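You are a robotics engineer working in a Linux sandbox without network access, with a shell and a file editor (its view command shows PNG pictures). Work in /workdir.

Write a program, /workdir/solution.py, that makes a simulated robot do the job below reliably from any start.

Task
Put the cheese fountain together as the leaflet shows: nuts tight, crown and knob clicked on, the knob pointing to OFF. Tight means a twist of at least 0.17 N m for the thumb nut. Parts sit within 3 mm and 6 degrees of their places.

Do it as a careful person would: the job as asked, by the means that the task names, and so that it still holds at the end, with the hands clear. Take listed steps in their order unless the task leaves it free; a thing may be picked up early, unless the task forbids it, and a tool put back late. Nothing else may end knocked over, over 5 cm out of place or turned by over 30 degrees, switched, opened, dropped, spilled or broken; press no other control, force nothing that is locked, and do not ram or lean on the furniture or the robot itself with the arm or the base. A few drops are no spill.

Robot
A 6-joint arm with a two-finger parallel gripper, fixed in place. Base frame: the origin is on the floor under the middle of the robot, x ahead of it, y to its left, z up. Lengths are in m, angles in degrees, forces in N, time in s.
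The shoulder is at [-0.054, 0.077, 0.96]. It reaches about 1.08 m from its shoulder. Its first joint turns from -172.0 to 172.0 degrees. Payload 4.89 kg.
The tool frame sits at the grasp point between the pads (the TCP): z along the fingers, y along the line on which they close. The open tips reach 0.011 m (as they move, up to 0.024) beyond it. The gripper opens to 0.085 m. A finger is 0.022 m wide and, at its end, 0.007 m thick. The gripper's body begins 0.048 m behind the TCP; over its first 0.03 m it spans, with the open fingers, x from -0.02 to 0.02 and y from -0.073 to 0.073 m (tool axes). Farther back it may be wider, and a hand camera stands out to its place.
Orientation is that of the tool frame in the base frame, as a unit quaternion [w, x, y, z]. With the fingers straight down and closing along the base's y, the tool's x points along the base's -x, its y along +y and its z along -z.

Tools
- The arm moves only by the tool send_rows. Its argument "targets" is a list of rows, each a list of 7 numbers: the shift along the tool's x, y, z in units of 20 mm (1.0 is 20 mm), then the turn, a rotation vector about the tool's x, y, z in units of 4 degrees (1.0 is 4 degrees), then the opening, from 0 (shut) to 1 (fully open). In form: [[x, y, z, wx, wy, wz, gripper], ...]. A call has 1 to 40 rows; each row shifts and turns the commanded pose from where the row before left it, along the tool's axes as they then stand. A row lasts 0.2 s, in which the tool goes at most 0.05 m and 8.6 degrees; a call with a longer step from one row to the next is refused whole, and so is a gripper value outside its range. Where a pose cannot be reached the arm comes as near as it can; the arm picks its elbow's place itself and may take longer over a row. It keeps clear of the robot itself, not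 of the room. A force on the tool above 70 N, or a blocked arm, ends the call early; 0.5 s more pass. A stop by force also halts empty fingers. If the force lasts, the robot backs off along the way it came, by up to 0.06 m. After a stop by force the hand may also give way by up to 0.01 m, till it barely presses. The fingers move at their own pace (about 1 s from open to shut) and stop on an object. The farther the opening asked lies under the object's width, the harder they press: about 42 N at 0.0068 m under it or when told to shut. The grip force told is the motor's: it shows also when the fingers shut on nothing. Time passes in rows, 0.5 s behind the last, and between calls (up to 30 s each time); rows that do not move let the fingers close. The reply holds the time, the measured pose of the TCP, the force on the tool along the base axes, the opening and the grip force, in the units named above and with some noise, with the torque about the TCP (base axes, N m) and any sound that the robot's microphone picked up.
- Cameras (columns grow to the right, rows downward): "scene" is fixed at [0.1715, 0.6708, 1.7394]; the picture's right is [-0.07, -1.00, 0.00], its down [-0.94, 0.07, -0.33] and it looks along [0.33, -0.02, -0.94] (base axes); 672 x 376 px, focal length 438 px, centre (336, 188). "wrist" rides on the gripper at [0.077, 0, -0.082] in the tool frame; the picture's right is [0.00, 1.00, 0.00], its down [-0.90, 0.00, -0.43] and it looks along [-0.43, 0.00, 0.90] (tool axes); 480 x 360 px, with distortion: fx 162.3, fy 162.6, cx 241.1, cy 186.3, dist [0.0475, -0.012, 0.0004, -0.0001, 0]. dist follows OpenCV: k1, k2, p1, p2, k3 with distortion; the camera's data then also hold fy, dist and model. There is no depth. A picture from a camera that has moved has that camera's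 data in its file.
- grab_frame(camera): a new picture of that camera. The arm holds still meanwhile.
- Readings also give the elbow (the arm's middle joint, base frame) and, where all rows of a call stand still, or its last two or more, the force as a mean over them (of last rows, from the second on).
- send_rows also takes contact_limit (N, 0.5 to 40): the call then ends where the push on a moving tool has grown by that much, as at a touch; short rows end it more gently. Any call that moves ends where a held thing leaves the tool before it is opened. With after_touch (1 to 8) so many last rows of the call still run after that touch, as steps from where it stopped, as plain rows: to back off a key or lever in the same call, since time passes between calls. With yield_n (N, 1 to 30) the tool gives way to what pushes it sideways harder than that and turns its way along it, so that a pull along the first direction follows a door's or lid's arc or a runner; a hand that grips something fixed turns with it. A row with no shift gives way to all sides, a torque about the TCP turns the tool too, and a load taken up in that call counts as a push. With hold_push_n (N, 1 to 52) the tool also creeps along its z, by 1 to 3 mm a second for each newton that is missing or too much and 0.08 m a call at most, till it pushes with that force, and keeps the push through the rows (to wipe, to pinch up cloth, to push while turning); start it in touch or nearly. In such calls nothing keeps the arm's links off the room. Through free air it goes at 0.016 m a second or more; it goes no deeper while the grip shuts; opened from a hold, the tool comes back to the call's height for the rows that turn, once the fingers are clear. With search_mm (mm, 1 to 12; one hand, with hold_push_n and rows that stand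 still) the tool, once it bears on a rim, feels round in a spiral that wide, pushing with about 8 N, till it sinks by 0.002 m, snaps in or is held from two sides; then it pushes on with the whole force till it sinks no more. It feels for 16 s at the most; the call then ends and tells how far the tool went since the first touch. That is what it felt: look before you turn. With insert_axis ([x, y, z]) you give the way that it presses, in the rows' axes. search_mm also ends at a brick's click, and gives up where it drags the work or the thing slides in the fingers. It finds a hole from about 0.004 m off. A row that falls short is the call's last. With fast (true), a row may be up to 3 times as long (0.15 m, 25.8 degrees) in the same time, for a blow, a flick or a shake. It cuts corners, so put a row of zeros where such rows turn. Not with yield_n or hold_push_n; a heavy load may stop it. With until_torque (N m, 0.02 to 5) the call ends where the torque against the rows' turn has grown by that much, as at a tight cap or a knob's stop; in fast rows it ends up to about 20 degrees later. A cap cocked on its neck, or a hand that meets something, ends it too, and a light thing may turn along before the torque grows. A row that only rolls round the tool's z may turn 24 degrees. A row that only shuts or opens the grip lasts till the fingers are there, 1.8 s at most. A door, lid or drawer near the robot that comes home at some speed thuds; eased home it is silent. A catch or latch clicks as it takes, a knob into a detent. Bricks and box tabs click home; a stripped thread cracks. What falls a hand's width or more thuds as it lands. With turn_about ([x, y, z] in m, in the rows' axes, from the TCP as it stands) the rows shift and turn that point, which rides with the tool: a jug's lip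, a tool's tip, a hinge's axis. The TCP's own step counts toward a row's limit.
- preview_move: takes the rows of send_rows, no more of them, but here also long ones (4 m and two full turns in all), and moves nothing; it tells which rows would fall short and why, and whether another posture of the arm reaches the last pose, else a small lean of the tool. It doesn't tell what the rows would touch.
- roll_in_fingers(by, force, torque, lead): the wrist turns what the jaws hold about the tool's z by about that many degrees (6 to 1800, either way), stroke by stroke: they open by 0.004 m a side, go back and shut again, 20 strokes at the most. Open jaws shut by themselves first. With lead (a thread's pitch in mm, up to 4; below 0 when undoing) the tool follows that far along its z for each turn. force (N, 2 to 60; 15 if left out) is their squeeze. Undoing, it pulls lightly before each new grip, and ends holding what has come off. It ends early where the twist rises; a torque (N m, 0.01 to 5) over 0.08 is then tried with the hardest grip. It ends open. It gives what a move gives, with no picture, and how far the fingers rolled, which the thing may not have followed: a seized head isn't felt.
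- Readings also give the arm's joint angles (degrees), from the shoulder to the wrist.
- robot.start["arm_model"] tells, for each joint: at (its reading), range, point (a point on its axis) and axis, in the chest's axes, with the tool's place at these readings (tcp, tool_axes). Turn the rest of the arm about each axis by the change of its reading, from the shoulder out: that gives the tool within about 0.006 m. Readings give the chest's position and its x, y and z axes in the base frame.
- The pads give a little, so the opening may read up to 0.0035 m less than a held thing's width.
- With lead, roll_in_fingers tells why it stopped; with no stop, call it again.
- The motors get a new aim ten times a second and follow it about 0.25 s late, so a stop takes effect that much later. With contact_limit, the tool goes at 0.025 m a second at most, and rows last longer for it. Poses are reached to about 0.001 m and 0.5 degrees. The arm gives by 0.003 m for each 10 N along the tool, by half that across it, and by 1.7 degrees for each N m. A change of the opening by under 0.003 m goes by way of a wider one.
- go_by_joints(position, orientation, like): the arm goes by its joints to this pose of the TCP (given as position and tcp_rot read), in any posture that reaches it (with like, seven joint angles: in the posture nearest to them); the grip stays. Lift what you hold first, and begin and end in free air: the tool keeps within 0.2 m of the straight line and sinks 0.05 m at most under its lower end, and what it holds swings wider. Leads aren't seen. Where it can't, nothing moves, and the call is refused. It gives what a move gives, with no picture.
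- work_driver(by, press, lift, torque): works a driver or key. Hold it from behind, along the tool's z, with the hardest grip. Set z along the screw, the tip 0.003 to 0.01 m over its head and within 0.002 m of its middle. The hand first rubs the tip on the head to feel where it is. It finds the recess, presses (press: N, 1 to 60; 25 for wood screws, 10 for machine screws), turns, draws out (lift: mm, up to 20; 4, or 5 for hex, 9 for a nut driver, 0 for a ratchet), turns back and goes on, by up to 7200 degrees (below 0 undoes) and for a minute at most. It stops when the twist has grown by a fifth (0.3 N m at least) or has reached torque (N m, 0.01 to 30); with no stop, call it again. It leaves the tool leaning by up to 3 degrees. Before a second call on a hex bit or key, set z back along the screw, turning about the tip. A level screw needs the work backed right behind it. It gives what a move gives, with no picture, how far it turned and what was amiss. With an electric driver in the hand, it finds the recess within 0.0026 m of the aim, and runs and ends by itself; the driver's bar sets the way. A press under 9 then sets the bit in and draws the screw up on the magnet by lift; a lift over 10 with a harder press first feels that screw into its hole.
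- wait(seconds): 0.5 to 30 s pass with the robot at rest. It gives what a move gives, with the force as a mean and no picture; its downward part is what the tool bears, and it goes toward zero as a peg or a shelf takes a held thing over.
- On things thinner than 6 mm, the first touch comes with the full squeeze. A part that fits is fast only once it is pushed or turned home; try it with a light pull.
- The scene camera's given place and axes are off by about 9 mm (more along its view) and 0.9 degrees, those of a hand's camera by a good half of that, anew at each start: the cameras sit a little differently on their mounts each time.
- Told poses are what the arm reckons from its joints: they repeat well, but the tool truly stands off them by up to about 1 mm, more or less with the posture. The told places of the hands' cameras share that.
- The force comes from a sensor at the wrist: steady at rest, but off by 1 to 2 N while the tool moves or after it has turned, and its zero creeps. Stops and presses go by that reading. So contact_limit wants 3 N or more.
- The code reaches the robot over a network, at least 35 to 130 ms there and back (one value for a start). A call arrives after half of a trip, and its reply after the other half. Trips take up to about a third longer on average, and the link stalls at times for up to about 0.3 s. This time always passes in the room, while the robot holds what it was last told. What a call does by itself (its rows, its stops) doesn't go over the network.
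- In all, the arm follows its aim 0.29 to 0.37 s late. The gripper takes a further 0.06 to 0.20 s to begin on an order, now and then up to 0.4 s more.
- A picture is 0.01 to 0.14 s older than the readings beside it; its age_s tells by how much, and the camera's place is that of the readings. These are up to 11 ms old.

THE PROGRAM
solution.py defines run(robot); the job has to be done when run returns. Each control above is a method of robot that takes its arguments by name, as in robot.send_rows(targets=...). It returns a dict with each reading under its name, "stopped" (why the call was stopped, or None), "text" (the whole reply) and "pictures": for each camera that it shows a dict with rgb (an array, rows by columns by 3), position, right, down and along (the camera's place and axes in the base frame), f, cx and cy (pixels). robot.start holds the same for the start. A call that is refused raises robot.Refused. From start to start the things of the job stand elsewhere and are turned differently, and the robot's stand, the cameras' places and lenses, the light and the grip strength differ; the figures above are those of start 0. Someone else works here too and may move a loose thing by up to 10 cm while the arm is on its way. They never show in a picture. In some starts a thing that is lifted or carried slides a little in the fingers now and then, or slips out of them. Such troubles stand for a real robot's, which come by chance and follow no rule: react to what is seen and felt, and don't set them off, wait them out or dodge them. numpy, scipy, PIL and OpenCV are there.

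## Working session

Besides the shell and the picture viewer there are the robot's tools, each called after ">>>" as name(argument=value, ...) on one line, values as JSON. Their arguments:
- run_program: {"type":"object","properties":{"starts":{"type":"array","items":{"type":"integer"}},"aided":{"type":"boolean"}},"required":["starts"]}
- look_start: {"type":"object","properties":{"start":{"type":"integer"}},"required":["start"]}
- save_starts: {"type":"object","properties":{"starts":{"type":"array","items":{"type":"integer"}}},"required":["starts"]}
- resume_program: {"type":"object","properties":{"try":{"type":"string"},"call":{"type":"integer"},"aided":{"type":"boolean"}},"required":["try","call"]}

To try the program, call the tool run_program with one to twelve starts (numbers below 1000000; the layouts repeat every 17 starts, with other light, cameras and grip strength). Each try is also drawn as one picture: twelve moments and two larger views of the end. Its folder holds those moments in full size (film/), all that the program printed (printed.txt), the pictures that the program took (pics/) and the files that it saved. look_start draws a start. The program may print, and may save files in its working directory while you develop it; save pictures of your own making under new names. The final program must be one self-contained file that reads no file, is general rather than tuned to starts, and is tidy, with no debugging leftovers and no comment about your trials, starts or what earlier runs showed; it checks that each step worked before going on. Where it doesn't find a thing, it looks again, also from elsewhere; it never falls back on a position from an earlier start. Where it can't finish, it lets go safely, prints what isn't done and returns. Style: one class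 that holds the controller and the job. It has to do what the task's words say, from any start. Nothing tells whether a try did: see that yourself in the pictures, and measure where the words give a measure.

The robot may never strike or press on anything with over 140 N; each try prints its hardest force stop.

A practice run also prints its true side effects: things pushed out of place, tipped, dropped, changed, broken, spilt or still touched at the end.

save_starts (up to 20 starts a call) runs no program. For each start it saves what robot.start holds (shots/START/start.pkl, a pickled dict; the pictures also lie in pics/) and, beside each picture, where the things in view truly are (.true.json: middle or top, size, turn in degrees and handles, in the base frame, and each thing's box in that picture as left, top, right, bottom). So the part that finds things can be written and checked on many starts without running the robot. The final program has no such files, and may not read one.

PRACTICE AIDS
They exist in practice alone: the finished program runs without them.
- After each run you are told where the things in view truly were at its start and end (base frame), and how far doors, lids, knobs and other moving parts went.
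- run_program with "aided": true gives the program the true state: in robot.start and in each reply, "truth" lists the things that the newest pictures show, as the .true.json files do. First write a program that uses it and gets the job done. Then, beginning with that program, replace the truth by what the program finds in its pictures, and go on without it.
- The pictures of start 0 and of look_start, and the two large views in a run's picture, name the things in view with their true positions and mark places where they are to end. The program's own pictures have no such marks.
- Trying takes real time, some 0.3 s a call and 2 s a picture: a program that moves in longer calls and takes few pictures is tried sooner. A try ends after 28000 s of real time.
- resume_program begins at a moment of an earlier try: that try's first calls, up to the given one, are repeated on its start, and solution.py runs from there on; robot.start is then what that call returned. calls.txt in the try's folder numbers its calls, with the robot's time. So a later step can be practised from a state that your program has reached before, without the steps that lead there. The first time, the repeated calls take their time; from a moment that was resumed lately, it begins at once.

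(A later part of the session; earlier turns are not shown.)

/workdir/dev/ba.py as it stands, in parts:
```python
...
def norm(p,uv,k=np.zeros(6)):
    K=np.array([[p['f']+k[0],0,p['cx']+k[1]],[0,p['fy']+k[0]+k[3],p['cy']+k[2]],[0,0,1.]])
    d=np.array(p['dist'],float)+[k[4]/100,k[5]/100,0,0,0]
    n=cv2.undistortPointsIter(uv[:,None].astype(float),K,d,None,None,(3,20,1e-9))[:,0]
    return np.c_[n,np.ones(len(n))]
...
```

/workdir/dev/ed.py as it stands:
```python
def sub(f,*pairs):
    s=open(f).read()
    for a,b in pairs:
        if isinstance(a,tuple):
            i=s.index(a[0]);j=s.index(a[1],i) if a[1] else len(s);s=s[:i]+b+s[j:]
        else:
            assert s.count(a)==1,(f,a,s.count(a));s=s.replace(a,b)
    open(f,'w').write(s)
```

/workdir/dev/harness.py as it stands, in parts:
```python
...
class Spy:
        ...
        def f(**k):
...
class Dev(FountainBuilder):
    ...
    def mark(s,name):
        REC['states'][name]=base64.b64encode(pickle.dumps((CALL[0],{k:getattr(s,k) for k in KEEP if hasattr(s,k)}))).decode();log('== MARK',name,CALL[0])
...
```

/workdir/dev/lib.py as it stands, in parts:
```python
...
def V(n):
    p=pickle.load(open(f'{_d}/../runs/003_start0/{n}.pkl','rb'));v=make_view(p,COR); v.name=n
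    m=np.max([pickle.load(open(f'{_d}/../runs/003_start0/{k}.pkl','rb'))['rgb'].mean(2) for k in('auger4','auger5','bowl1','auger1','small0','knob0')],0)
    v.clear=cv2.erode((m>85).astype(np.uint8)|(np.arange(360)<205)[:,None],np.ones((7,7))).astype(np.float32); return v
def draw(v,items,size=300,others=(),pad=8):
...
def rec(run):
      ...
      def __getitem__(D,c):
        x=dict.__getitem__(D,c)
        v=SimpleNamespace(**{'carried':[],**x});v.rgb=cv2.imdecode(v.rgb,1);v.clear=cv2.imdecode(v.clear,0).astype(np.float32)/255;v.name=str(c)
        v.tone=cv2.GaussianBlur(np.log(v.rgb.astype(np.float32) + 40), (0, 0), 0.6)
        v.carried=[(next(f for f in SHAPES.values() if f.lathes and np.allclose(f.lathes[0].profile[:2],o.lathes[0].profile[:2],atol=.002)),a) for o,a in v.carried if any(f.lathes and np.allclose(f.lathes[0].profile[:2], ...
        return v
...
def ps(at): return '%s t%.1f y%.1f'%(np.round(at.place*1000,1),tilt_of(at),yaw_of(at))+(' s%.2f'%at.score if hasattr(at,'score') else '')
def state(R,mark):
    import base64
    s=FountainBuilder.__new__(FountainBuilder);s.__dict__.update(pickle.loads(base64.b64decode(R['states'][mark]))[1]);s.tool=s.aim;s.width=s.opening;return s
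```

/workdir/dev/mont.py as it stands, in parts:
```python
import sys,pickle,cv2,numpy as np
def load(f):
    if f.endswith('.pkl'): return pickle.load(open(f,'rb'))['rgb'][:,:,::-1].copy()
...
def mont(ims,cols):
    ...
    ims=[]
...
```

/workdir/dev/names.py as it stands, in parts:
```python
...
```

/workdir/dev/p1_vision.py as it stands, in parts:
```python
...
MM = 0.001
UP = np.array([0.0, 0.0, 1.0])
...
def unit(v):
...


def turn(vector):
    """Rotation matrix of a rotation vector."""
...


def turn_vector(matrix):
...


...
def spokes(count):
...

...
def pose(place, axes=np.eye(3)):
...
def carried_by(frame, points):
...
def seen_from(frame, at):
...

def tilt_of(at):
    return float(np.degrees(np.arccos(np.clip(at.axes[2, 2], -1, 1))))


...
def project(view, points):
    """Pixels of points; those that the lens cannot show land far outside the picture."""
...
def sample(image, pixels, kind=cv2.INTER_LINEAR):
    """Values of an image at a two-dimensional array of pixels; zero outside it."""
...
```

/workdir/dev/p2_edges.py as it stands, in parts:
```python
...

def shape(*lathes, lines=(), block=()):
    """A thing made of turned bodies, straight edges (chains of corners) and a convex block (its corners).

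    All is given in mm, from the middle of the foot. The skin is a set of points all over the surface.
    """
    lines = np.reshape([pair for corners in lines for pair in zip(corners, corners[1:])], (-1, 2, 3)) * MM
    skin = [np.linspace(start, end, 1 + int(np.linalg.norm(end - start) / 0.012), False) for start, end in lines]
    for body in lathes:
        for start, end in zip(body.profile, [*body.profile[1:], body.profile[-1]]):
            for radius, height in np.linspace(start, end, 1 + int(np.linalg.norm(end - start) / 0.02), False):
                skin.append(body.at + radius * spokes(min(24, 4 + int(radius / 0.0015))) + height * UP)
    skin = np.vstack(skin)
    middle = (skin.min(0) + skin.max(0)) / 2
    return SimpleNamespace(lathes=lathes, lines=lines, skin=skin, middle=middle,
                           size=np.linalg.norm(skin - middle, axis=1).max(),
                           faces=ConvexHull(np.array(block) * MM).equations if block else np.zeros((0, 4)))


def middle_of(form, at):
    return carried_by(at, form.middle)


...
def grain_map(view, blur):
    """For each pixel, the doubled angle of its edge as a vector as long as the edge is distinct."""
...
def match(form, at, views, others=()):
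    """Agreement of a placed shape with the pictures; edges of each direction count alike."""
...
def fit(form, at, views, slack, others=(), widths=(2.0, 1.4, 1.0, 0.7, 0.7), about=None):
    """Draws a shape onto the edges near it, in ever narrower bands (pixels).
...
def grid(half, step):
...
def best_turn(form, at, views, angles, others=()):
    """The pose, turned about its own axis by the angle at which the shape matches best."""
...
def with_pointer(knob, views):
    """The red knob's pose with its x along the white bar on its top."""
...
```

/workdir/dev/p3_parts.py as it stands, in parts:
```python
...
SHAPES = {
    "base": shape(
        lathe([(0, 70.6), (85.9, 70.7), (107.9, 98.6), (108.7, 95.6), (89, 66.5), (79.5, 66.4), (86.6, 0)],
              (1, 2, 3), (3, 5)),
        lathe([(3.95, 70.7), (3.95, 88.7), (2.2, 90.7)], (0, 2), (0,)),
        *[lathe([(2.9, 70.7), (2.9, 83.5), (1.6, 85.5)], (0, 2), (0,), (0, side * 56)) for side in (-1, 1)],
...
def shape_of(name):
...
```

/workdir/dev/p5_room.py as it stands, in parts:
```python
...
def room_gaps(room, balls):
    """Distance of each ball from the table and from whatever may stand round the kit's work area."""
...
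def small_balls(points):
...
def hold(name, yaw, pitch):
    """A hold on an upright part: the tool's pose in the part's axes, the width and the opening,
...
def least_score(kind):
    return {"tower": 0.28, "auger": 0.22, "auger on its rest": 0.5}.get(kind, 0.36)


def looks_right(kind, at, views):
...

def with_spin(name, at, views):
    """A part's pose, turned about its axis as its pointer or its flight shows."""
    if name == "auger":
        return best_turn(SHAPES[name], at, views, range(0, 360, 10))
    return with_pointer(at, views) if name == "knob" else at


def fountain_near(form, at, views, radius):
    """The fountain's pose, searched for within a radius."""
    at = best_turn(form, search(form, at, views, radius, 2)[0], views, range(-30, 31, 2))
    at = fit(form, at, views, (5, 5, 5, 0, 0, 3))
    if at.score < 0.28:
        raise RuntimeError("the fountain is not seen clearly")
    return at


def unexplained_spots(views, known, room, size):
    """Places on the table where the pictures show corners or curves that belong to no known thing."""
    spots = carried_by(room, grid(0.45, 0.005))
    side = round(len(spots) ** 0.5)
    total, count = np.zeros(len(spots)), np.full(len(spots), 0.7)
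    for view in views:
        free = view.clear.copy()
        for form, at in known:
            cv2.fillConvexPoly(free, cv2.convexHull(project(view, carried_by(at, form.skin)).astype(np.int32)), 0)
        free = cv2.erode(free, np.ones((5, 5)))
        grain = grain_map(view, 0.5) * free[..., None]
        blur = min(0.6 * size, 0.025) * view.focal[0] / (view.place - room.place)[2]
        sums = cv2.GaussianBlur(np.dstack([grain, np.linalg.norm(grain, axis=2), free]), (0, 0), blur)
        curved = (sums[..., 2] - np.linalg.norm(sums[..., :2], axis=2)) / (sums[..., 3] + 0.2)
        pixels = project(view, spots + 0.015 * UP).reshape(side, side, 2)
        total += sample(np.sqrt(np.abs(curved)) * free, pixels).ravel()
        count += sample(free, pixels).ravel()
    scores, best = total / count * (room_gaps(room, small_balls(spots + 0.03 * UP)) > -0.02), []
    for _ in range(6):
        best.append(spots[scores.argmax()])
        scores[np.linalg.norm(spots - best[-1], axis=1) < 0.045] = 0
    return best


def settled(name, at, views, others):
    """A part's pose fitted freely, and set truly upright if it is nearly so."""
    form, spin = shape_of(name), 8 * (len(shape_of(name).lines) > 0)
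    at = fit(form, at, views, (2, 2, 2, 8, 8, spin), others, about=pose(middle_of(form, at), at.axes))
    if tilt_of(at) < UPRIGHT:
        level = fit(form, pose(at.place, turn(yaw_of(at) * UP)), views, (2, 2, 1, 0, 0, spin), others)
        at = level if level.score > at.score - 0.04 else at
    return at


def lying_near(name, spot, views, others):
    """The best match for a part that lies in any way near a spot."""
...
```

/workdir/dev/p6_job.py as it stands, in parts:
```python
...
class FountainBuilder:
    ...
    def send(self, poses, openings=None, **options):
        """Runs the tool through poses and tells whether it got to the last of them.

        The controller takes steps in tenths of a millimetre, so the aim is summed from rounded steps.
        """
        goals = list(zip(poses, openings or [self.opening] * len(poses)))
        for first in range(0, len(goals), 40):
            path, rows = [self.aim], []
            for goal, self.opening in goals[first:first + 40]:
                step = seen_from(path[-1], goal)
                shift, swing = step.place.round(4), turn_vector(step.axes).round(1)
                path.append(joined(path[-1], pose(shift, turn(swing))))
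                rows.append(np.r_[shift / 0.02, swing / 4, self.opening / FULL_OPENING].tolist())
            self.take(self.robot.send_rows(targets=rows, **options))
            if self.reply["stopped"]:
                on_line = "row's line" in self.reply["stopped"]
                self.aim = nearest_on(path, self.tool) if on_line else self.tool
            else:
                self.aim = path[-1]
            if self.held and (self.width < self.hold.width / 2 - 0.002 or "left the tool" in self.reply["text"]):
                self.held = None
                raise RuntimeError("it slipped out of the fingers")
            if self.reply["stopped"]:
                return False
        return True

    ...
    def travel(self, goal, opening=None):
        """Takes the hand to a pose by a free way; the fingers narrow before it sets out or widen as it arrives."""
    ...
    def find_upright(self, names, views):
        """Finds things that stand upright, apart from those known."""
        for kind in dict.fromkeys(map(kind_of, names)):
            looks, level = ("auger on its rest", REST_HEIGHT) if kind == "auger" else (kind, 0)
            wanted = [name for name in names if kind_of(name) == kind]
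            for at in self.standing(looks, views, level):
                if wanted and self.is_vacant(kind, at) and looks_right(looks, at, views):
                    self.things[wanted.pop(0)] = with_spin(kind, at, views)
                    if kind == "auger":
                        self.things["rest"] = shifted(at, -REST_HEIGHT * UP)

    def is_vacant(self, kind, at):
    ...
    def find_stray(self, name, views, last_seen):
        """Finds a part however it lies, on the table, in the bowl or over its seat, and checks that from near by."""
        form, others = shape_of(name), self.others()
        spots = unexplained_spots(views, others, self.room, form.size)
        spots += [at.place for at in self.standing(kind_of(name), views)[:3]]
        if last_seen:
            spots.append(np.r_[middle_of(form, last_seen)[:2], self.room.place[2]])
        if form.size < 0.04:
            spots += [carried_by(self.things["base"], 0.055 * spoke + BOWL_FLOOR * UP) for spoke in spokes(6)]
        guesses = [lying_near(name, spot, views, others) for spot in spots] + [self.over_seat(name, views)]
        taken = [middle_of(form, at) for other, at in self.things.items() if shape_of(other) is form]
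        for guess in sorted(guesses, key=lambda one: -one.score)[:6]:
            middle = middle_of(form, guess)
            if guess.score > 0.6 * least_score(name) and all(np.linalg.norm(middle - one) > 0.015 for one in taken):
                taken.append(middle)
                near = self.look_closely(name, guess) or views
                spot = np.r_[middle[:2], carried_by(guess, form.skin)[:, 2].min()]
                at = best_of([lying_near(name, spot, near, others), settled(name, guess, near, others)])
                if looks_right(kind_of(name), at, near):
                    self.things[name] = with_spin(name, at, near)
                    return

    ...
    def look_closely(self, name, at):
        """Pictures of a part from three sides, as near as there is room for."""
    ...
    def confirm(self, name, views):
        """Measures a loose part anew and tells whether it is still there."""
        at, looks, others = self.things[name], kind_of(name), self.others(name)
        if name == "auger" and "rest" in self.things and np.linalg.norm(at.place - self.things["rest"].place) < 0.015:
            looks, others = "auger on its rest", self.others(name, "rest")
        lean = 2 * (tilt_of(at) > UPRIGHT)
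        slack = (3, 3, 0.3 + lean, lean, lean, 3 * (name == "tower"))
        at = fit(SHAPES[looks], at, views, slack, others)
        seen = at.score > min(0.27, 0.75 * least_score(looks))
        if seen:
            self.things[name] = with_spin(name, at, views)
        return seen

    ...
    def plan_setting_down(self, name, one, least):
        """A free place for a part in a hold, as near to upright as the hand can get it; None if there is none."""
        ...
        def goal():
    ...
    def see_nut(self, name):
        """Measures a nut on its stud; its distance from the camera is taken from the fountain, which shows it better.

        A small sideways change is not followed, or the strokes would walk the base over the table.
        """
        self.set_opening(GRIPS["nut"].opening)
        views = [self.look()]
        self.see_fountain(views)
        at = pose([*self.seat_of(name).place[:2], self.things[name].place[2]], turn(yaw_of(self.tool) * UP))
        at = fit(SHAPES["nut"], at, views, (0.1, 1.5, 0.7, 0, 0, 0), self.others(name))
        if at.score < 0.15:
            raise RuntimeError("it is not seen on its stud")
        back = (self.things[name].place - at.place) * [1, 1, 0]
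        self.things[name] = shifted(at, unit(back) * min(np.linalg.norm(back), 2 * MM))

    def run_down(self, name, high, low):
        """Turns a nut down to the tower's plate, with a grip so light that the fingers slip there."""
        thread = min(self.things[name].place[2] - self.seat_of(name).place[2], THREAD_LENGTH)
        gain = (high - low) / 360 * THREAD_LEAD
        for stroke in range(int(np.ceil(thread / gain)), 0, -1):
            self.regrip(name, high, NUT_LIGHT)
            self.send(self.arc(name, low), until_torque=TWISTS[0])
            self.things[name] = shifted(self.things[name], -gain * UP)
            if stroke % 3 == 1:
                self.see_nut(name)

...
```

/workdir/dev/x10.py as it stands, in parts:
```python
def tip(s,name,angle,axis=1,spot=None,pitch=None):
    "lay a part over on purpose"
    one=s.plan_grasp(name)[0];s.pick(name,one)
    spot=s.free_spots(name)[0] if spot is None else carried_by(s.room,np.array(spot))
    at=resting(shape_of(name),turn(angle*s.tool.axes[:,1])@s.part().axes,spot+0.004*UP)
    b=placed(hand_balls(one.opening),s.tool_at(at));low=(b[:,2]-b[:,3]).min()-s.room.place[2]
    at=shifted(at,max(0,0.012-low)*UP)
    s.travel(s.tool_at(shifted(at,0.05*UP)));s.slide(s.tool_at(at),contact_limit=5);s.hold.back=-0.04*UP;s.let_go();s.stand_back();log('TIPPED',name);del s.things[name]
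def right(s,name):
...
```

```bash
cd /workdir/dev && export OMP_NUM_THREADS=1; python3 - <<'EOF'
from lib import *
R=rec('020_start9');V={c:dict.__getitem__(R['views'],c) for c in sorted(R['views'])};V={c:v for c,v in V.items() if 'drift' in v}
M=None
for c,v in list(V.items())[:36]:
    m=seen_from(v['tool'],pose(v['told_place'],v['told_axes']))
    if M is None: M=m
    print(c,np.round(v['drift'],2),np.round((m.place-M.place)*1000,1),np.round(turn_vector(m.axes@M.axes.T),2))
print(R['text'][30])
EOF
```

```text
4 [-0.18 -0.11 -0.41  0.05 -0.09 -0.08] [0. 0. 0.] [0. 0. 0.]
6 [ 0.14 -0.16 -0.49 -0.    0.01  0.05] [ 0.3 -0.1  0. ] [-0.03 -0.04  0.09]
8 [-0.07 -0.36 -0.32  0.03  0.1  -0.02] [-0.3  0.1  0.6] [-0.04 -0.05  0.05]
10 [ 0.34 -0.08 -0.15 -0.11  0.17 -0.16] [ 0.5 -0.1 -0.3] [-0.12 -0.11 -0.01]
12 [-0.18  0.11 -0.08  0.08  0.05  0.09] [-0.2 -0.1 -0.1] [-0.03 -0.03  0.07]
14 [ 0.11 -0.17 -0.2  -0.02  0.12  0.01] [-0.5 -0.1  0.1] [-0.07  0.03  0.03]
16 [ 0.27  0.19 -0.18 -0.27  0.05  0.01] [-0.2 -0.3  0. ] [-0.12  0.    0.07]
18 [ 0.12 -0.25  0.    0.18  0.2  -0.05] [-0.1 -0.6 -0.2] [-0.21  0.01  0.03]
20 [ 0.34  0.34 -0.48 -0.11 -0.12 -0.13] [-0.  -0.7 -0. ] [-0.18 -0.08 -0.01]
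23 [ 0.07  0.11 -0.6  -0.   -0.09 -0.14] [-0.5 -0.2 -0.2] [-0.12  0.09 -0.03]
25 [ 0.43  0.11 -0.14 -0.   -0.09 -0.14] [-0.6 -0.3  0.4] [-0.14  0.08 -0.03]
28 [-0.36  0.11 -0.26 -0.   -0.09 -0.14] [-0.4 -0.2  0. ] [-0.11  0.08 -0.05]
31 [ 0.25  0.22 -0.52 -0.04  0.03  0.02] [-0.5 -0.4  0.1] [-0.13  0.03  0.04]
33 [ 0.13 -0.09 -0.23  0.23 -0.09 -0.21] [-0.4 -0.1  0.3] [-0.13  0.04  0.05]
38 [-0.19  0.08 -0.19 -0.12  0.   -0.29] [-0.5 -0.5  0.2] [-0.09  0.13  0.02]
40 [ 0.29 -0.3   0.28 -0.02 -0.23 -0.2 ] [-0.3 -0.2  0.2] [-0.16  0.06  0.05]
42 [ 0.44 -0.35 -0.05  0.08 -0.21 -0.15] [-0.6 -0.1  0.3] [-0.07  0.08 -0.02]
45 [ 0.44 -0.06 -0.64 -0.04 -0.13 -0.19] [-0.2 -0.3  0.3] [-0.13  0.02  0.04]
47 [0.21 0.63 0.12 0.02 0.23 0.06] [-0.6 -0.2  0.1] [-0.04  0.05  0.06]
50 [ 0.15  0.29  0.24  0.1   0.03 -0.28] [-0.5 -0.5  0.2] [-0.15  0.03 -0.01]
55 [ 0.15  0.19  0.11  0.06 -0.01 -0.02] [-0.6 -0.5  0.4] [-0.13  0.01 -0.04]
58 [ 0.26 -0.06  0.24  0.13  0.18 -0.12] [-0.7 -0.4  0.2] [-0.09  0.07  0.05]
60 [ 0.15  0.25 -0.04  0.05  0.3  -0.16] [-0.2 -0.2  0.3] [-0.06 -0.05 -0.01]
63 [-0.01 -0.03  0.44  0.05  0.3  -0.16] [-0.6 -0.2  0.4] [-0.06 -0.02 -0.01]
66 [ 0.42 -0.01 -0.43  0.19  0.17 -0.32] [-0.4 -0.5 -0. ] [-0.17  0.04 -0.  ]
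68 [-0.49 -0.11  0.06 -0.19  0.19 -0.26] [-0.5 -0.5  0.1] [-0.14  0.    0.06]
73 [ 0.59 -0.22  0.4   0.11  0.18 -0.17] [-0.3 -0.   0.4] [0.   0.05 0.08]
76 [ 0.22 -0.29 -0.08 -0.02  0.11 -0.16] [-0.4 -0.5  0.2] [-0.16  0.04  0.09]
85 [ 0.55  0.37  1.04 -0.06 -0.2   0.01] [-0.4 -0.2  0.1] [-0.14  0.06  0.06]
93 [ 0.05  0.21 -0.66 -0.1  -0.19 -0.13] [-0.5 -0.3  0. ] [-0.07  0.06  0.02]
101 [ 0.16  0.09  0.22 -0.02 -0.11  0.04] [-0.5  0.   0.1] [-0.12  0.1   0.09]
109 [ 0.13  0.15  0.52 -0.11 -0.16  0.15] [-0.6 -0.3  0.5] [-0.14  0.    0.1 ]
117 [ 0.35 -0.31 -0.44 -0.04  0.2   0.02] [-0.4 -0.4  0.2] [-0.07  0.04 -0.01]
125 [ 0.52  0.36 -1.91 -0.07  0.27  0.18] [-0.4 -0.2  0.1] [-0.15  0.08  0.08]
129 [ 0.31 -0.35  0.07  0.05  0.2  -0.01] [-0.2 -0.   0. ] [-0.05 -0.    0.05]
133 [ 0.1  -0.3   0.24 -0.18 -0.11  0.03] [-0.5 -0.3  0. ] [-0.06  0.04  0.07]
t: 85.9
position: [0.4796, 0.6816, 0.9992]
tcp_rot: [0.258, -0.484, 0.822, 0.151]
force: [0.7, 1.2, 0.6]
wrist_torque: [-0.23, 0.11, 0.01]
grip_width: 0.0263
grasp_force: 41.9
joint angles: [46.2, 30.9, 0.0, 86.8, 151.6, 81.7, -12.3]
elbow: [0.2059, 0.163, 1.325]
joints allow a turn about the tool's z of: [180.0, -160.0]
chest position: [0.0002, -0.0001, 0.9599]
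chest axes: [[1.0, 0.0, 0.0], [0.0, 1.0, 0.0], [0.0, 0.0, 1.0]]
```

```bash
cd /workdir/dev && export OMP_NUM_THREADS=1; W=160 ./L 021_start5 'TIPPED tower' 'ERROR' | grep -E 'LOOKS|see_fount'; cat > m19.py <<'EOF'
from lib import *
R=rec('021_start5');V=R['views'];s=state(R,'before tower');name='tower'
calls=[f[3] for f in R['fits'] if f[5]=='see_fountain' and f[3][0]>__import__('pickle').loads(__import__('base64').b64decode(R['states']['before tower']))[0]][0]
views=[V[k] for k in calls]
form,others=shape_of(name),s.others();t0=time.time()
print(np.round(unexplained_spots(views,others,s.room,form.size),3)[:,:2].tolist())
g=lying_near(name,np.array([.407,.49,.741]),views,others);print(ps(g),middle_of(form,g)*1000,time.time()-t0)
cv2.imwrite('/workdir/v/a.png',mont([draw(v,[(form,g)],300,pad=30) for v in views[:4]],4))
EOF
python3 m19.py
```

```text
 fit see_fountain base [483,485,487,489,491,493,495] [445.9 662. 741.1] t[0. -0.] y48.1 s0.49 d [-0. 0. 0.]
LOOKS tower False [497,499,501] [-2.7 678.3 769.1] t[41.3 39.3] y44.1 s0.12 96
LOOKS tower False [503,505,507] [599.8 711.4 747.2] t[50.9 24.1] y26.7 s0.22 79
LOOKS tower False [509,511,513] [873.1 445.2 757.] t[-42.9 -37.6] y-138.3 s0.15 85
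LOOKS nut False [516,518,520] [558.1 405.6 741.] t[0. -0.] y-0.0 s0.34 0
LOOKS nut True [522,524,526] [486.9 389.9 741.3] t[-0. 0.] y-0.0 s0.53 0
[[0.333, 0.454], [0.475, 0.442], [0.38, 0.416], [0.409, 0.381], [0.801, 0.426], [0.455, 0.385]]
[346.1 428.3 766.2] t89.4 y45.4 s0.40 [405.09 488.1  767.11] 13.549266338348389
```

View /workdir/v/a.png

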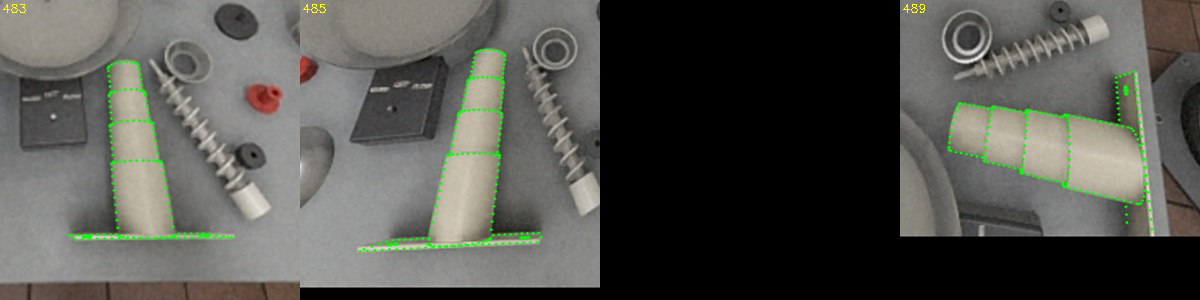

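```bash
cd /workdir/dev && export OMP_NUM_THREADS=1; python3 - <<'EOF'
from ed import sub
sub('p5_room.py',(('def unexplained_spots(','def settled('),'''def without(view, known):
    """A picture in which known things are blanked out."""
    free = view.clear.copy()
    for form, at in known:
        cv2.fillConvexPoly(free, cv2.convexHull(project(view, carried_by(at, form.skin)).astype(np.int32)), 0)
    return SimpleNamespace(**{**vars(view), "clear": cv2.erode(free, np.ones((5, 5)))})


def unexplained_spots(views, room, size):
    """Places on the table where the pictures show curves and corners, or another colour than the table's."""
    spots = carried_by(room, grid(0.45, 0.005))
    side = round(len(spots) ** 0.5)
    inside = (room_gaps(room, small_balls(spots + 0.03 * UP)) > -0.02).reshape(side, side)
    curves, colours, count, best = 0, 0, 0.7, []
    for view in views:
        grain = grain_map(view, 0.5) * view.clear[..., None]
        blur = min(0.6 * size, 0.025) * view.focal[0] / (view.place - room.place)[2]
        sums = cv2.GaussianBlur(np.dstack([grain, np.linalg.norm(grain, axis=2), view.clear]), (0, 0), blur)
        curved = (sums[..., 2] - np.linalg.norm(sums[..., :2], axis=2)) / (sums[..., 3] + 0.2)
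        pixels = project(view, spots + 0.015 * UP).reshape(side, side, 2)
        free, tone = sample(view.clear, pixels) * inside, sample(view.tone, pixels)
        red, _, blue = np.moveaxis(tone - np.median(tone[free > 0.9], 0), 2, 0)
        curves += np.sqrt(np.abs(sample(curved, pixels))) * free
        colours += np.clip((red - blue) / 0.12, 0, 1) * (red > -0.1) * free
        count += free
    for scores in (curves / count, cv2.GaussianBlur(colours / count, (0, 0), size / 3 / 0.005)):
        scores = scores.ravel()
        for _ in range(4):
            best.append(spots[scores.argmax()])
            scores[np.linalg.norm(spots - best[-1], axis=1) < 0.04] = 0
    return best


'''))
sub('p6_job.py',
('''        spots = unexplained_spots(views, others, self.room, form.size)
''','''        loose = self.others("base", "rest", *self.done)
        spots = unexplained_spots([without(view, others) for view in views], self.room, form.size)
        views = [without(view, loose) for view in views]
'''),
('''near = self.look_closely(name, guess) or views''','''near = [without(view, loose) for view in self.look_closely(name, guess)] or views'''),
('''            else:
                self.aim = path[-1]
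''','''            elif np.linalg.norm(self.reply["force"]) < 7 and not options:
                self.aim = drawn_toward(path[-1], self.tool, 0.8 * MM, 0.35)
            else:
                self.aim = path[-1]
'''),
('''        The controller takes steps in tenths of a millimetre, so the aim is summed from rounded steps.
''','''        Rows are steps from the controller's aim, which is never told. It is summed from the steps, rounded
        as the controller takes them, and kept near the measured pose whenever the tool is free.
'''),
(('''        back = (self.things[name].place - at.place)''','''    def run_down'''),'''        self.things[name] = drawn_toward(pose([*self.things[name].place[:2], at.place[2]]), at, 2 * MM, 0)

'''))
sub('p1_vision.py',('def tilt_of(','''def drawn_toward(at, goal, distance, angle):
    """A pose, moved until it is within a distance and an angle of a goal."""
    shift, swing = at.place - goal.place, turn_vector(at.axes @ goal.axes.T)
    return pose(goal.place + unit(shift) * min(np.linalg.norm(shift), distance),
                turn(unit(swing) * min(np.linalg.norm(swing), angle)) @ goal.axes)


def tilt_of('''))
EOF
cat > m19.py <<'EOF'
from lib import *
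import base64
def setup(run,mark):
    R=rec(run);s=state(R,mark);c0=pickle.loads(base64.b64decode(R['states'][mark]))[0]
    calls=[f[3] for f in R['fits'] if f[5]=='see_fountain' and f[3][0]>c0][0];return R,s,[R['views'][k] for k in calls]
if __name__=='__main__':
  for run,name,xy in (('021_start5','tower',(407,490)),('021_start5','auger',(441,472)),('021_start5','nut 1',(540,435)),('021_start9','nut 1',(470,581)),('021_start9','bearing',(531,397))):
    R,s,views=setup(run,'before '+name)
    sp=np.array(unexplained_spots([without(v,s.others()) for v in views],s.room,shape_of(name).size))
    print(name,np.round(np.linalg.norm(sp[:,:2]*1000-xy,axis=1)))
  for run in ('021_start5','020_start2','020_start4','020_start9','020_start10','020_start11','019_start25'):
    R=rec(run);s=state(R,'before nut 1' if '021' in run else 'before auger');out=[]
    for calls,at in [([4,6,8,10,12,14,16],s.things['auger'])]+[(f[3],pose(f[1],f[2])) for f in R['fits'] if f[0]=='auger on its rest'][:12]:
        vs=[R['views'][c] for c in calls];out.append('%d:%.2f/%.2f'%(len(calls),match(SHAPES['auger on its rest'],at,vs),match(SHAPES['auger'],with_spin('auger',at,vs),vs)))
    print(run,*out)
EOF
python3 m19.py
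```

```text
tower [ 82.  83.  79.  90.  14.  28.  52. 340.]
auger [  5.  38.  42. 345. 310. 339. 407. 374.]
nut 1 [ 22. 268. 549. 550. 236. 398. 357. 589.]
nut 1 [406. 401. 404. 481. 368. 451. 414. 407.]
bearing [ 10. 565. 325. 550. 457.   9. 308. 416.]
021_start5 7:0.67/0.30 7:0.68/0.29 7:0.67/0.29 7:0.66/0.28 1:0.61/0.42 1:0.61/0.41 1:0.66/0.46 2:0.68/0.45 1:0.49/0.02 1:0.49/0.03 1:0.51/0.02 2:0.53/0.02 1:0.48/0.01
020_start2 7:0.67/0.31 7:0.67/0.31 7:0.34/0.03 7:0.34/0.03 7:0.34/0.03 7:0.08/0.05 7:0.06/-0.02 7:0.08/0.04 7:0.11/0.01 7:0.06/0.03 7:0.07/0.03 7:0.11/0.02 7:0.06/0.02
020_start4 7:0.69/0.30 7:0.69/0.30 7:0.29/0.03 7:0.29/0.03 7:0.20/-0.00 7:0.08/0.05 7:0.08/0.04 7:0.06/0.02 7:0.06/0.02 7:0.10/-0.02 7:0.16/-0.03 7:0.02/-0.00 7:0.11/0.03
020_start9 7:0.70/0.31 7:0.70/0.31 7:0.31/0.02 7:0.31/0.02 7:0.31/0.02 7:0.16/0.01 7:0.16/0.01 7:0.07/0.05 7:0.15/-0.00 7:0.07/0.05 7:0.07/0.05 7:0.05/0.02 7:0.09/0.01
020_start10 7:0.57/0.33 7:0.58/0.33 7:0.43/0.04 7:0.17/-0.02 7:0.08/0.05 7:0.05/0.04 7:0.22/0.01 7:0.15/-0.03 7:0.03/0.01 7:0.08/0.02 7:0.09/0.02 7:0.09/0.03 7:0.07/0.02
020_start11 7:0.59/0.33 7:0.59/0.34 7:0.43/0.05 7:0.17/0.00 7:0.12/0.00 7:0.06/0.04 7:0.10/0.02 7:0.03/0.00 7:0.04/0.04 7:0.07/0.02 7:0.06/0.03 7:0.06/0.02 7:0.05/0.02
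019_start25 7:0.69/0.28 1:0.62/0.43 1:0.63/0.43 1:0.66/0.45 2:0.68/0.45
```

```bash
cd /workdir/dev && export OMP_NUM_THREADS=1; python3 - <<'EOF'
from ed import sub
sub('p2_edges.py',(('''    All is given in mm, from''','def middle_of'),'''    All is given in mm, from the middle of the foot. The skin is a set of points all over the surface,
    put together from one piece for each body and one for the straight edges.
    """
    lines = np.reshape([pair for corners in lines for pair in zip(corners, corners[1:])], (-1, 2, 3)) * MM
    pieces = [np.vstack([spaced(start, end, 0.012) for start, end in lines])] if len(lines) else []
    for body in lathes:
        levels = np.vstack([spaced(*wall, 0.02) for wall in zip(body.profile, body.profile[1:])] + [body.profile[-1]])
        pieces.append(np.vstack([body.at + radius * spokes(min(24, 4 + int(radius / 0.0015))) + height * UP
                                 for radius, height in levels]))
    skin = np.vstack(pieces)
    middle = (skin.min(0) + skin.max(0)) / 2
    return SimpleNamespace(lathes=lathes, lines=lines, pieces=pieces, skin=skin, middle=middle,
                           size=np.linalg.norm(skin - middle, axis=1).max(),
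                           faces=ConvexHull(np.array(block) * MM).equations if block else np.zeros((0, 4)))


'''),('def shape(*lathes','''def spaced(start, end, step):
    return np.linspace(start, end, 1 + int(np.linalg.norm(end - start) / step), endpoint=False)


def shape(*lathes'''))
sub('p5_room.py',
('''        cv2.fillConvexPoly(free, cv2.convexHull(project(view, carried_by(at, form.skin)).astype(np.int32)), 0)
''','''        for piece in form.pieces:
            cv2.fillConvexPoly(free, cv2.convexHull(project(view, carried_by(at, piece)).astype(np.int32)), 0)
'''),
('{"tower": 0.28, "auger": 0.22, "auger on its rest": 0.5}','{"tower": 0.28, "auger": 0.2}'),
(('def with_spin(','def fountain_near'),'''def with_spin(name, at, views):
    """A part's fitted pose, turned about its axis as its pointer or its flight shows."""
    score = at.score
    if name == "auger":
        at = best_turn(SHAPES[name], at, views, range(0, 360, 10))
        score = match(SHAPES[name], at, views)
    elif name == "knob":
        at = with_pointer(at, views)
    at.score = score
    return at


'''))
sub('p6_job.py',
('''                if wanted and self.is_vacant(kind, at) and looks_right(looks, at, views):
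                    self.things[wanted.pop(0)] = with_spin(kind, at, views)
''','''                at = with_spin(kind, at, views) if wanted else at
                if wanted and self.is_vacant(kind, at) and looks_right(kind, at, views):
                    self.things[wanted.pop(0)] = at
'''),
(('''        at = fit(SHAPES[looks], at, views, slack''','''        return seen'''),'''        at = with_spin(name, fit(SHAPES[looks], at, views, slack, others), views)
        seen = at.score > 0.75 * least_score(name)
        if seen:
            self.things[name] = at
'''))
s=open('x10.py').read();i=s.index('    spot=s.free');j=s.index('    s.travel(')
s=s[:i]+'''    at=s.plan_setting_down(name,one,angle)
    if not at: raise RuntimeError('no plan')
'''+s[j:]
s=s.replace("s.hold.back=-0.04*UP;","s.hold.back=-0.04*UP;s.mark('tip '+name);")
s=s[:s.index('PLAN=[')]+"ATTEMPTS=3\nPLAN=[('auger',85),('tower',88),('small tier',100),('knob',80),('crown',80),('medium tier',115),('large tier',120),('bearing',85),('nut 1',80)]\n"
open('x10.py','w').write(s)
EOF
python3 names.py; python3 m19.py 2>&1 | head -5;  python3 build.py x10.py
```

```text
unused {'run'}
undefined attrs set() unused methods {'__init__', 'build'}
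tower [ 82.  83.  79.  90.  19.  24.  57. 340.]
auger [  5.  43.  37. 345. 310. 339. 407. 374.]
nut 1 [ 22. 268. 549. 550. 396. 233. 355. 271.]
nut 1 [ 13. 406. 401. 404. 455. 368. 421. 392.]
bearing [ 10. 199. 565. 325. 462.   9. 308. 422.]
```

>>> run_program(starts=[5,12,16], aided=true)

```text
start 5: the program ran to its end; ended at 971 s after 373 calls; force stops 0; side effects: none; picture: runs/022_start5/film.png
truly, at the start (base frame, m): fountain base middle [0.43, 0.64, 0.789], turned -44.0 degrees; auger middle [0.641, 0.481, 0.839], turned -46.0 degrees; fountain tower middle [0.775, 0.631, 0.824], turned 70.0 degrees; large fountain tier middle [0.331, 0.835, 0.758], turned -45.0 degrees; medium fountain tier middle [0.135, 0.677, 0.756], turned 43.0 degrees; small fountain tier middle [0.245, 0.605, 0.755], turned -45.0 degrees; auger bearing middle [0.558, 0.411, 0.757], turned 126.0 degrees; thumb nut middle [0.364, 0.444, 0.751], turned -11.0 degrees; thumb nut middle [0.611, 0.578, 0.751], turned 146.0 degrees; fountain crown middle [0.522, 0.502, 0.753], turned -27.0 degrees; heat knob middle [0.472, 0.3, 0.749], turned -40.0 degrees; mini oven timer dial middle [-0.061, 0.899, 1.03], turned to 0.0 degrees (shut 0.0, open 270.0); mini oven temperature dial middle [-0.061, 0.899, 1.166], turned to 0.0 degrees (shut 0.0, open 270.0)
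truly, at the end (base frame, m): fountain base middle [0.43, 0.64, 0.789], turned -44.0 degrees; auger middle [0.641, 0.48, 0.839], turned -45.0 degrees; fountain tower middle [0.458, 0.411, 0.824], turned 110.0 degrees; large fountain tier middle [0.332, 0.836, 0.758], turned -45.0 degrees; medium fountain tier middle [0.135, 0.678, 0.756], turned 44.0 degrees; small fountain tier middle [0.245, 0.606, 0.755], turned -45.0 degrees; auger bearing middle [0.558, 0.404, 0.757], turned 127.0 degrees; thumb nut middle [0.255, 0.717, 0.751], turned -7.0 degrees; thumb nut middle [0.551, 0.434, 0.752], turned -115.0 degrees; fountain crown middle [0.521, 0.502, 0.753], turned -29.0 degrees; heat knob middle [0.472, 0.301, 0.749], turned -40.0 degrees; fountain leaflet middle [0.557, 0.874, 0.873], turned -45.0 degrees; mini oven timer dial middle [-0.061, 0.899, 1.03], turned to 0.0 degrees (shut 0.0, open 270.0)
truly, parts that move: mini oven timer dial turns from 0 (shut) to 270 (open) degrees: 0 at the start, 0 to 0 on the way, 0 at the end; mini oven temperature dial turns from 0 (shut) to 270 (open) degrees: 0 at the start, 0 to 0 on the way, 0 at the end
nut 1 it is not where it was

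start 12: the program ran to its end; ended at 675 s after 218 calls; force stops 0; side effects: none; picture: runs/022_start12/film.png
truly, at the start (base frame, m): fountain base middle [0.525, 0.623, 0.789], turned -49.0 degrees; auger middle [0.693, 0.392, 0.839], turned -69.0 degrees; fountain tower middle [0.814, 0.555, 0.824], turned -36.0 degrees; large fountain tier middle [0.431, 0.824, 0.758], turned 137.0 degrees; medium fountain tier middle [0.281, 0.711, 0.756], turned 105.0 degrees; small fountain tier middle [0.348, 0.558, 0.755], turned -53.0 degrees; auger bearing middle [0.728, 0.49, 0.757], turned 162.0 degrees; thumb nut middle [0.561, 0.359, 0.751], turned -7.0 degrees; thumb nut middle [0.658, 0.46, 0.751], turned -134.0 degrees; fountain crown middle [0.625, 0.321, 0.753], turned 110.0 degrees; heat knob middle [0.557, 0.443, 0.749], turned -140.0 degrees
truly, at the end (base frame, m): fountain base middle [0.525, 0.623, 0.789], turned -49.0 degrees; auger middle [0.694, 0.392, 0.839], turned -69.0 degrees; fountain tower middle [0.808, 0.547, 0.824], turned -32.0 degrees; large fountain tier middle [0.431, 0.824, 0.758], turned 137.0 degrees; medium fountain tier middle [0.281, 0.711, 0.756], turned 105.0 degrees; small fountain tier middle [0.508, 0.426, 0.755], turned -125.0 degrees; auger bearing middle [0.728, 0.49, 0.757], turned 162.0 degrees; thumb nut middle [0.561, 0.359, 0.751], turned -7.0 degrees; thumb nut middle [0.658, 0.46, 0.751], turned -134.0 degrees; fountain crown middle [0.625, 0.321, 0.753], turned 110.0 degrees; heat knob middle [0.562, 0.446, 0.749], turned -143.0 degrees; auger rest middle [0.693, 0.392, 0.754], turned -69.0 degrees; hot dip cup middle [0.684, 0.212, 0.774], turned 5.0 degrees; mild dip cup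 middle [0.749, 0.29, 0.774], turned 106.0 degrees; mild dip cup middle [0.794, 0.366, 0.774], turned 55.0 degrees; hot dip cup middle [0.861, 0.426, 0.774], turned -45.0 degrees
75, in joined
    return pose(frame.place + frame.axes @ at.place, frame.axes @ at.axes)
                                           ^^^^^^^^
AttributeError: 'NoneType' object has no attribute 'place'

start 16: the program ran to its end; ended at 1321 s after 488 calls; force stops 0; side effects: none; picture: runs/022_start16/film.png
truly, at the start (base frame, m): fountain base middle [0.36, 0.65, 0.789], turned -46.0 degrees; auger middle [0.529, 0.427, 0.839], turned -63.0 degrees; fountain tower middle [0.639, 0.562, 0.824], turned -111.0 degrees; large fountain tier middle [0.26, 0.841, 0.758], turned -36.0 degrees; medium fountain tier middle [0.11, 0.73, 0.756], turned -44.0 degrees; small fountain tier middle [0.218, 0.545, 0.755], turned -44.0 degrees; auger bearing middle [0.523, 0.574, 0.757], turned -141.0 degrees; thumb nut middle [0.393, 0.457, 0.751], turned 167.0 degrees; thumb nut middle [0.325, 0.44, 0.751], turned -138.0 degrees; fountain crown middle [0.47, 0.494, 0.753], turned -62.0 degrees; heat knob middle [0.444, 0.388, 0.749], turned 117.0 degrees; hot dip cup middle [0.493, 0.275, 0.774], turned 5.0 degrees; mild dip cup middle [0.559, 0.332, 0.774], turned 105.0 degrees; tasting spoon middle [0.597, 0.202, 0.793], turned -45.0 degrees; tasting spoon middle [0.624, 0.175, 0.793], turned -45.0 degrees; tasting spoon middle [0.651, 0.148, 0.793], turned -45.0 degrees
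truly, at the end (base frame, m): fountain base middle [0.36, 0.65, 0.789], turned -46.0 degrees; auger middle [0.192, 0.665, 0.753], turned 104.0 degrees; fountain tower middle [0.614, 0.556, 0.824], turned 57.0 degrees; large fountain tier middle [0.26, 0.842, 0.758], turned -36.0 degrees; medium fountain tier middle [0.111, 0.73, 0.756], turned -44.0 degrees; small fountain tier middle [0.22, 0.55, 0.774], turned -50.0 degrees; auger bearing middle [0.334, 0.51, 0.757], turned -53.0 degrees; thumb nut middle [0.43, 0.524, 0.751], turned 157.0 degrees; thumb nut middle [0.325, 0.44, 0.751], turned -138.0 degrees; fountain crown middle [0.449, 0.489, 0.764], turned -121.0 degrees; heat knob middle [0.445, 0.388, 0.749], turned 117.0 degrees; auger rest middle [0.529, 0.427, 0.754], turned -63.0 degrees; mild dip cup middle [0.617, 0.401, 0.774], turned 55.0 degrees; mild dip cup middle [0.559, 0.332, 0.774], turned 105.0 degrees; hot dip cup middle [0.684, 0.462, 0.774], turned -45.0 degrees; tasting spoon middle [0.597, 0.202, 0.793], turned -45.0 degrees
tower it slipped out of the fingers
crown the hand has no room to take it
crown the hand has no room to take it
crown the hand has no room to take it
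nut 1 the hand met something near it
nut 1 the hand met something near it
nut 1 the hand met something near it
```

```bash
cd /workdir/dev; cat > T <<'EOF'
#!/bin/bash
for d in /workdir/runs/$1_*; do echo "-- $(basename $d)"; W=140 /workdir/dev/L $(basename $d) | grep -E '^(TIP|STRAY|RIGHT|ERROR|SLID| TRUE)' | grep -vE 'fountain base|auger rest' | sed -E "s/\('[^']* (s0\.[0-9]*)'/\1/; s/array//; s/ yaw [-0-9.]*//; s/ \[0\.7[0-9]*,0\.[0-9]*\]$//; s/ TRUE [a-z ]*/T/; s/[()]//g" | awk '!s[$0]++' | cut -c1-70 | paste -sd'|' | sed 's/|TIPPED/\nTIPPED/g' | cut -c1-700; done
EOF
chmod +x T; ./T 022
```

```text
-- 022_start12
TIPFAIL auger there is no free way for the hand|TIPFAIL tower it slipped out of the fingers
TIPPED small tier|STRAY tower s0.54,0,[808.,547.,825.]|T[0.808,0.547,0.824] tilt 0|STRAY small tier s0.57,180,[493.,435.,756.]|T[0.494,0.434,0.755] tilt 180|RIGHT small tier tilt 180 w2 p51>74 t55|SLID small tier 93 [0.5 -0.1 -0.9] [-2.1 -4. -1.6]|T[0.493,0.431,0.795] tilt 175|SLID small tier 95 [1.1 -1.2 0.2] [0. 0.1 -0.3]|T[0.482,0.451,0.83] tilt 55|STRAY small tier s0.57,179,[445.,436.,756.]|T[0.445,0.437,0.755] tilt 180|RIGHT small tier tilt 179 w2 p51>74 t55|STRAY small tier s0.58,180,[512.,449.,756.]|T[0.513,0.449,0.755] tilt 179|STRAY knob s0.48,0,[558.,443.,749.]|T[0.558,0.443,0.749] tilt 0|SLID small tier 173 [0.4 0.6 -1.6] [-2. -3. -0.7]|T[0.51,0.447,0.795] tilt 176|SLID small tier
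-- 022_start16
SLID auger 28 [3.7 -0.8 6.6] [0.2 -0. 0.1]|T[0.529,0.427,0.858] tilt 0|T[0.523,0.574,0.757] tilt 0|TIPFAIL auger it slipped out of the fingers
TIPPED tower|STRAY auger s0.41,89,[194.,665.,753.]|T[0.192,0.665,0.753] tilt 90|STRAY tower s0.39,91,[587.,556.,766.]|T[0.587,0.557,0.766] tilt 91|RIGHT tower tilt 91 w41 p19>72 t0|SLID tower 80 [18.8 0.6 36.9] [-0. 19. -0.5]|T[0.587,0.555,0.792] tilt 72|SLID tower 82 [2.8 -0.5 3.1] [0.1 1.8 -0.]|T[0.608,0.559,0.867] tilt 2|STRAY tower s0.52,0,[610.,557.,824.]|T[0.61,0.558,0.824] tilt 0|ERROR tower it slipped out of the fingers|T[0.613,0.555,0.824] tilt 0|STRAY tower s0.54,0,[613.,555.,824.]|T[0.614,0.556,0.824] tilt 0|RIGHTED tower True|TIPFAIL small tier no plan|TIPFAIL knob no plan
TIPPED crown|STRAY crown s0.57,0,[529.,426.,733.]|T[0.458,0.514,0.765] tilt 77|ERROR crown the hand has no room to take it|STRAY crown s0.59,0,[529.,426.,732.]|STRAY crown s0.60,0,[529.,426.,732.]|RIGHTED crown False|TIPFAIL medium tier no plan|TIPFAIL large tier no plan
TIPPED bearing|STRAY bearing s0.59,0,[335.,507.,757.]|T[0.335,0.508,0.757] tilt 0|RIGHTED bearing True
TIPPED nut 1|STRAY nut 1 s0.49,180,[365.,429.,751.]|T[0.365,0.429,0.751] tilt 180|T[0.325,0.44,0.751] tilt 0|RIGHT nut 1 tilt 180 w24 p66>44 t70|ERROR nut 1 the hand met something near it|STRAY nut 1 s0.48,180,[365.,429.,751.]|RIGHT nut 1 tilt 180 w24 p60>45 t75|STRAY nut 1 s0.48,0,[365.,429.,744.]|RIGHT nut 1 tilt 0 w24 p0>0 t0|STRAY nut 1 s0.53,0,[430.,524.,751.]|T[0.43,0.524,0.751] tilt 0|RIGHTED nut 1 False
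-- 022_start5
SLID auger 28 [1.3 -0.5 2.4] [-0.1 -0.4 -0.1]|T[0.641,0.481,0.876] tilt 0|T[0.558,0.411,0.757] tilt 0|TIPFAIL auger no plan
TIPPED tower|STRAY tower s0.38,91,[657.,545.,768.]|T[0.658,0.544,0.766] tilt 91|STRAY nut 2 False|T[0.364,0.444,0.751] tilt 0|T[0.551,0.434,0.752] tilt 90|RIGHT tower tilt 91 w36 p22>72 t0|SLID tower 109 [-5. -0.6 12.7] [-0.2 -4.8 0.1]|T[0.656,0.542,0.799] tilt 85|SLID tower 111 [-9. -0.2 14.5] [-2.7 -5.6 -1.4]|T[0.467,0.413,0.869] tilt 5|STRAY tower s0.54,0,[457.,411.,825.]|T[0.458,0.411,0.824] tilt 0|STRAY nut 2 s0.38,93,[551.,434.,751.]|RIGHTED tower True|TIPFAIL small tier no plan|TIPFAIL knob no plan|TIPFAIL crown there is no free way for the hand|TIPFAIL medium tier no plan|TIPFAIL large tier no plan|TIPFAIL bearing no plan
TIPPED nut 1|STRAY nut 1 s0.46,91,[693.,542.,752.]|T[0.694,0.542,0.752] tilt 90|RIGHT nut 1 tilt 91 w24 p37>49 t5|ERROR nut 1 it is not where it was|STRAY nut 1 s0.46,90,[693.,541.,752.]|RIGHT nut 1 tilt 90 w24 p36>49 t5|STRAY nut 1 s0.59,0,[255.,717.,751.]|T[0.255,0.717,0.751] tilt 0|RIGHTED nut 1 True
```

```bash
cd /workdir/dev && export OMP_NUM_THREADS=1; W=150 ./L 022_start12 '^#94 ' '^#102' | grep -v fit; W=150 ./L 022_start16 'RIGHT nut 1 tilt 180 w24 p66' 'ERROR' | head -8; W=100 ./L 022_start12 | grep -E 'RIGHT|TRUE small' | tail -8; python3 show.py 022_start12 300 3 93 95 103
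```

```text
#94 290s travel<put_down 23 [500. 404.2 843.1] F [7.8,13.3,-2.6] T [-0.09,0.51,2.1] w3.1 g40 
SLID small tier 95 [1.1 -1.2 0.2] [0. 0.1 -0.3]
 TRUE fountain base [0.525,0.623,0.789] yaw -49.0 tilt 0 [0.74,0.838]
 TRUE small fountain tier [0.482,0.451,0.83] yaw 3.0 tilt 55 [0.778,0.883]
#96 293s slide<put_down 7 {'cl': 5} [499.8 404.4 807.5] F [0.1,-0.8,0.2] T [-0.03,-0.1,-0.08] w3.1 g40 
#97 295s sink<put_down 8 {'cl': 4} [501. 404.7 795.2] F [-0.4,-0.1,2.5] T [0.15,0.11,0.05] w3.1 g40 {'the wrist leant on something,up to 23 N': ''}
LETGO small tier [91. -176.8 -157.5]
#98 297s set_opening<let_go 1 [500.8 404.1 794.1] F [-0.04,0.04,0.48] T [0.01,0.03,-0.01] w16.7 g0 {'the wrist leant on something,up to 23 N': ''}
#99 299s slide<let_go 8 [538.3 382.4 801.3] F [-0.2,0.6,-1.1] T [0.04,0.13,0.06] w16.7 g0 {'the wrist leant on something,up to 18 N': ''}
#100 300s set_opening<stand_back 1 [538.3 382.4 801.3] F [-0.09,0.45,-1.13] T [0.05,0.13,0.06] w24.8 g0 
#101 304s slide<stand_back 9 {'cl': 15} [538.3 382.3 851.5] F [-0.2,0.6,-0.2] T [0.0,0.02,0.05] w24.8 g0 
#102 310s travel<look_round 26 [452.7 559.5 1081.] F [-5.7,-12.4,0.7] T [1.58,-0.84,0.12] w85.3 g0 
RIGHT nut 1 tilt 180 w24 p66>44 t70
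#390 1056s set_opening<travel 1 [377.6 422.7 804.2] F [2.16,-2.6,-4.04] T [0.42,0.36,-0.08] w37.6 g0 
#391 1062s travel<pick 29 [417.7 439.5 791.] F [-12.1,1.1,33.5] T [1.25,-0.62,0.53] w39.2 g2 
 fit confirm nut [392] [365.1 428.6 762.8] t[-0.9 -0.1] y-0.0 s0.36 d [0.7 -0.3 0.3]
 fit confirm nut [392] [365.5 428.6 763.2] t[-1.8 0.1] y-0.0 s0.36 d [0.4 -0. 0.3]
#393 1064s slide<pick 8 {'cl': 4} [418. 439.6 789.8] F [0.2,-0.4,0.2] T [0.01,0.0,-0.05] w37.6 g0 row 2: CONTACT 
ERROR nut 1 the hand met something near it
 TRUE small fountain tier [0.513,0.449,0.755] yaw 30.0 tilt 179 [0.74,0.771]
RIGHT small tier tilt 180 w2 p51>74 t55
 TRUE small fountain tier [0.51,0.447,0.795] yaw 35.0 tilt 176 [0.776,0.814]
 TRUE small fountain tier [0.482,0.453,0.831] yaw 174.0 tilt 54 [0.777,0.885]
 TRUE small fountain tier [0.508,0.427,0.755] yaw -125.0 tilt 0 [0.74,0.77]
 TRUE small fountain tier [0.508,0.426,0.755] yaw -125.0 tilt 0 [0.74,0.77]
RIGHTED small tier True
 TRUE small fountain tier [0.508,0.426,0.755] yaw -125.0 tilt 0 [0.74,0.77]
```

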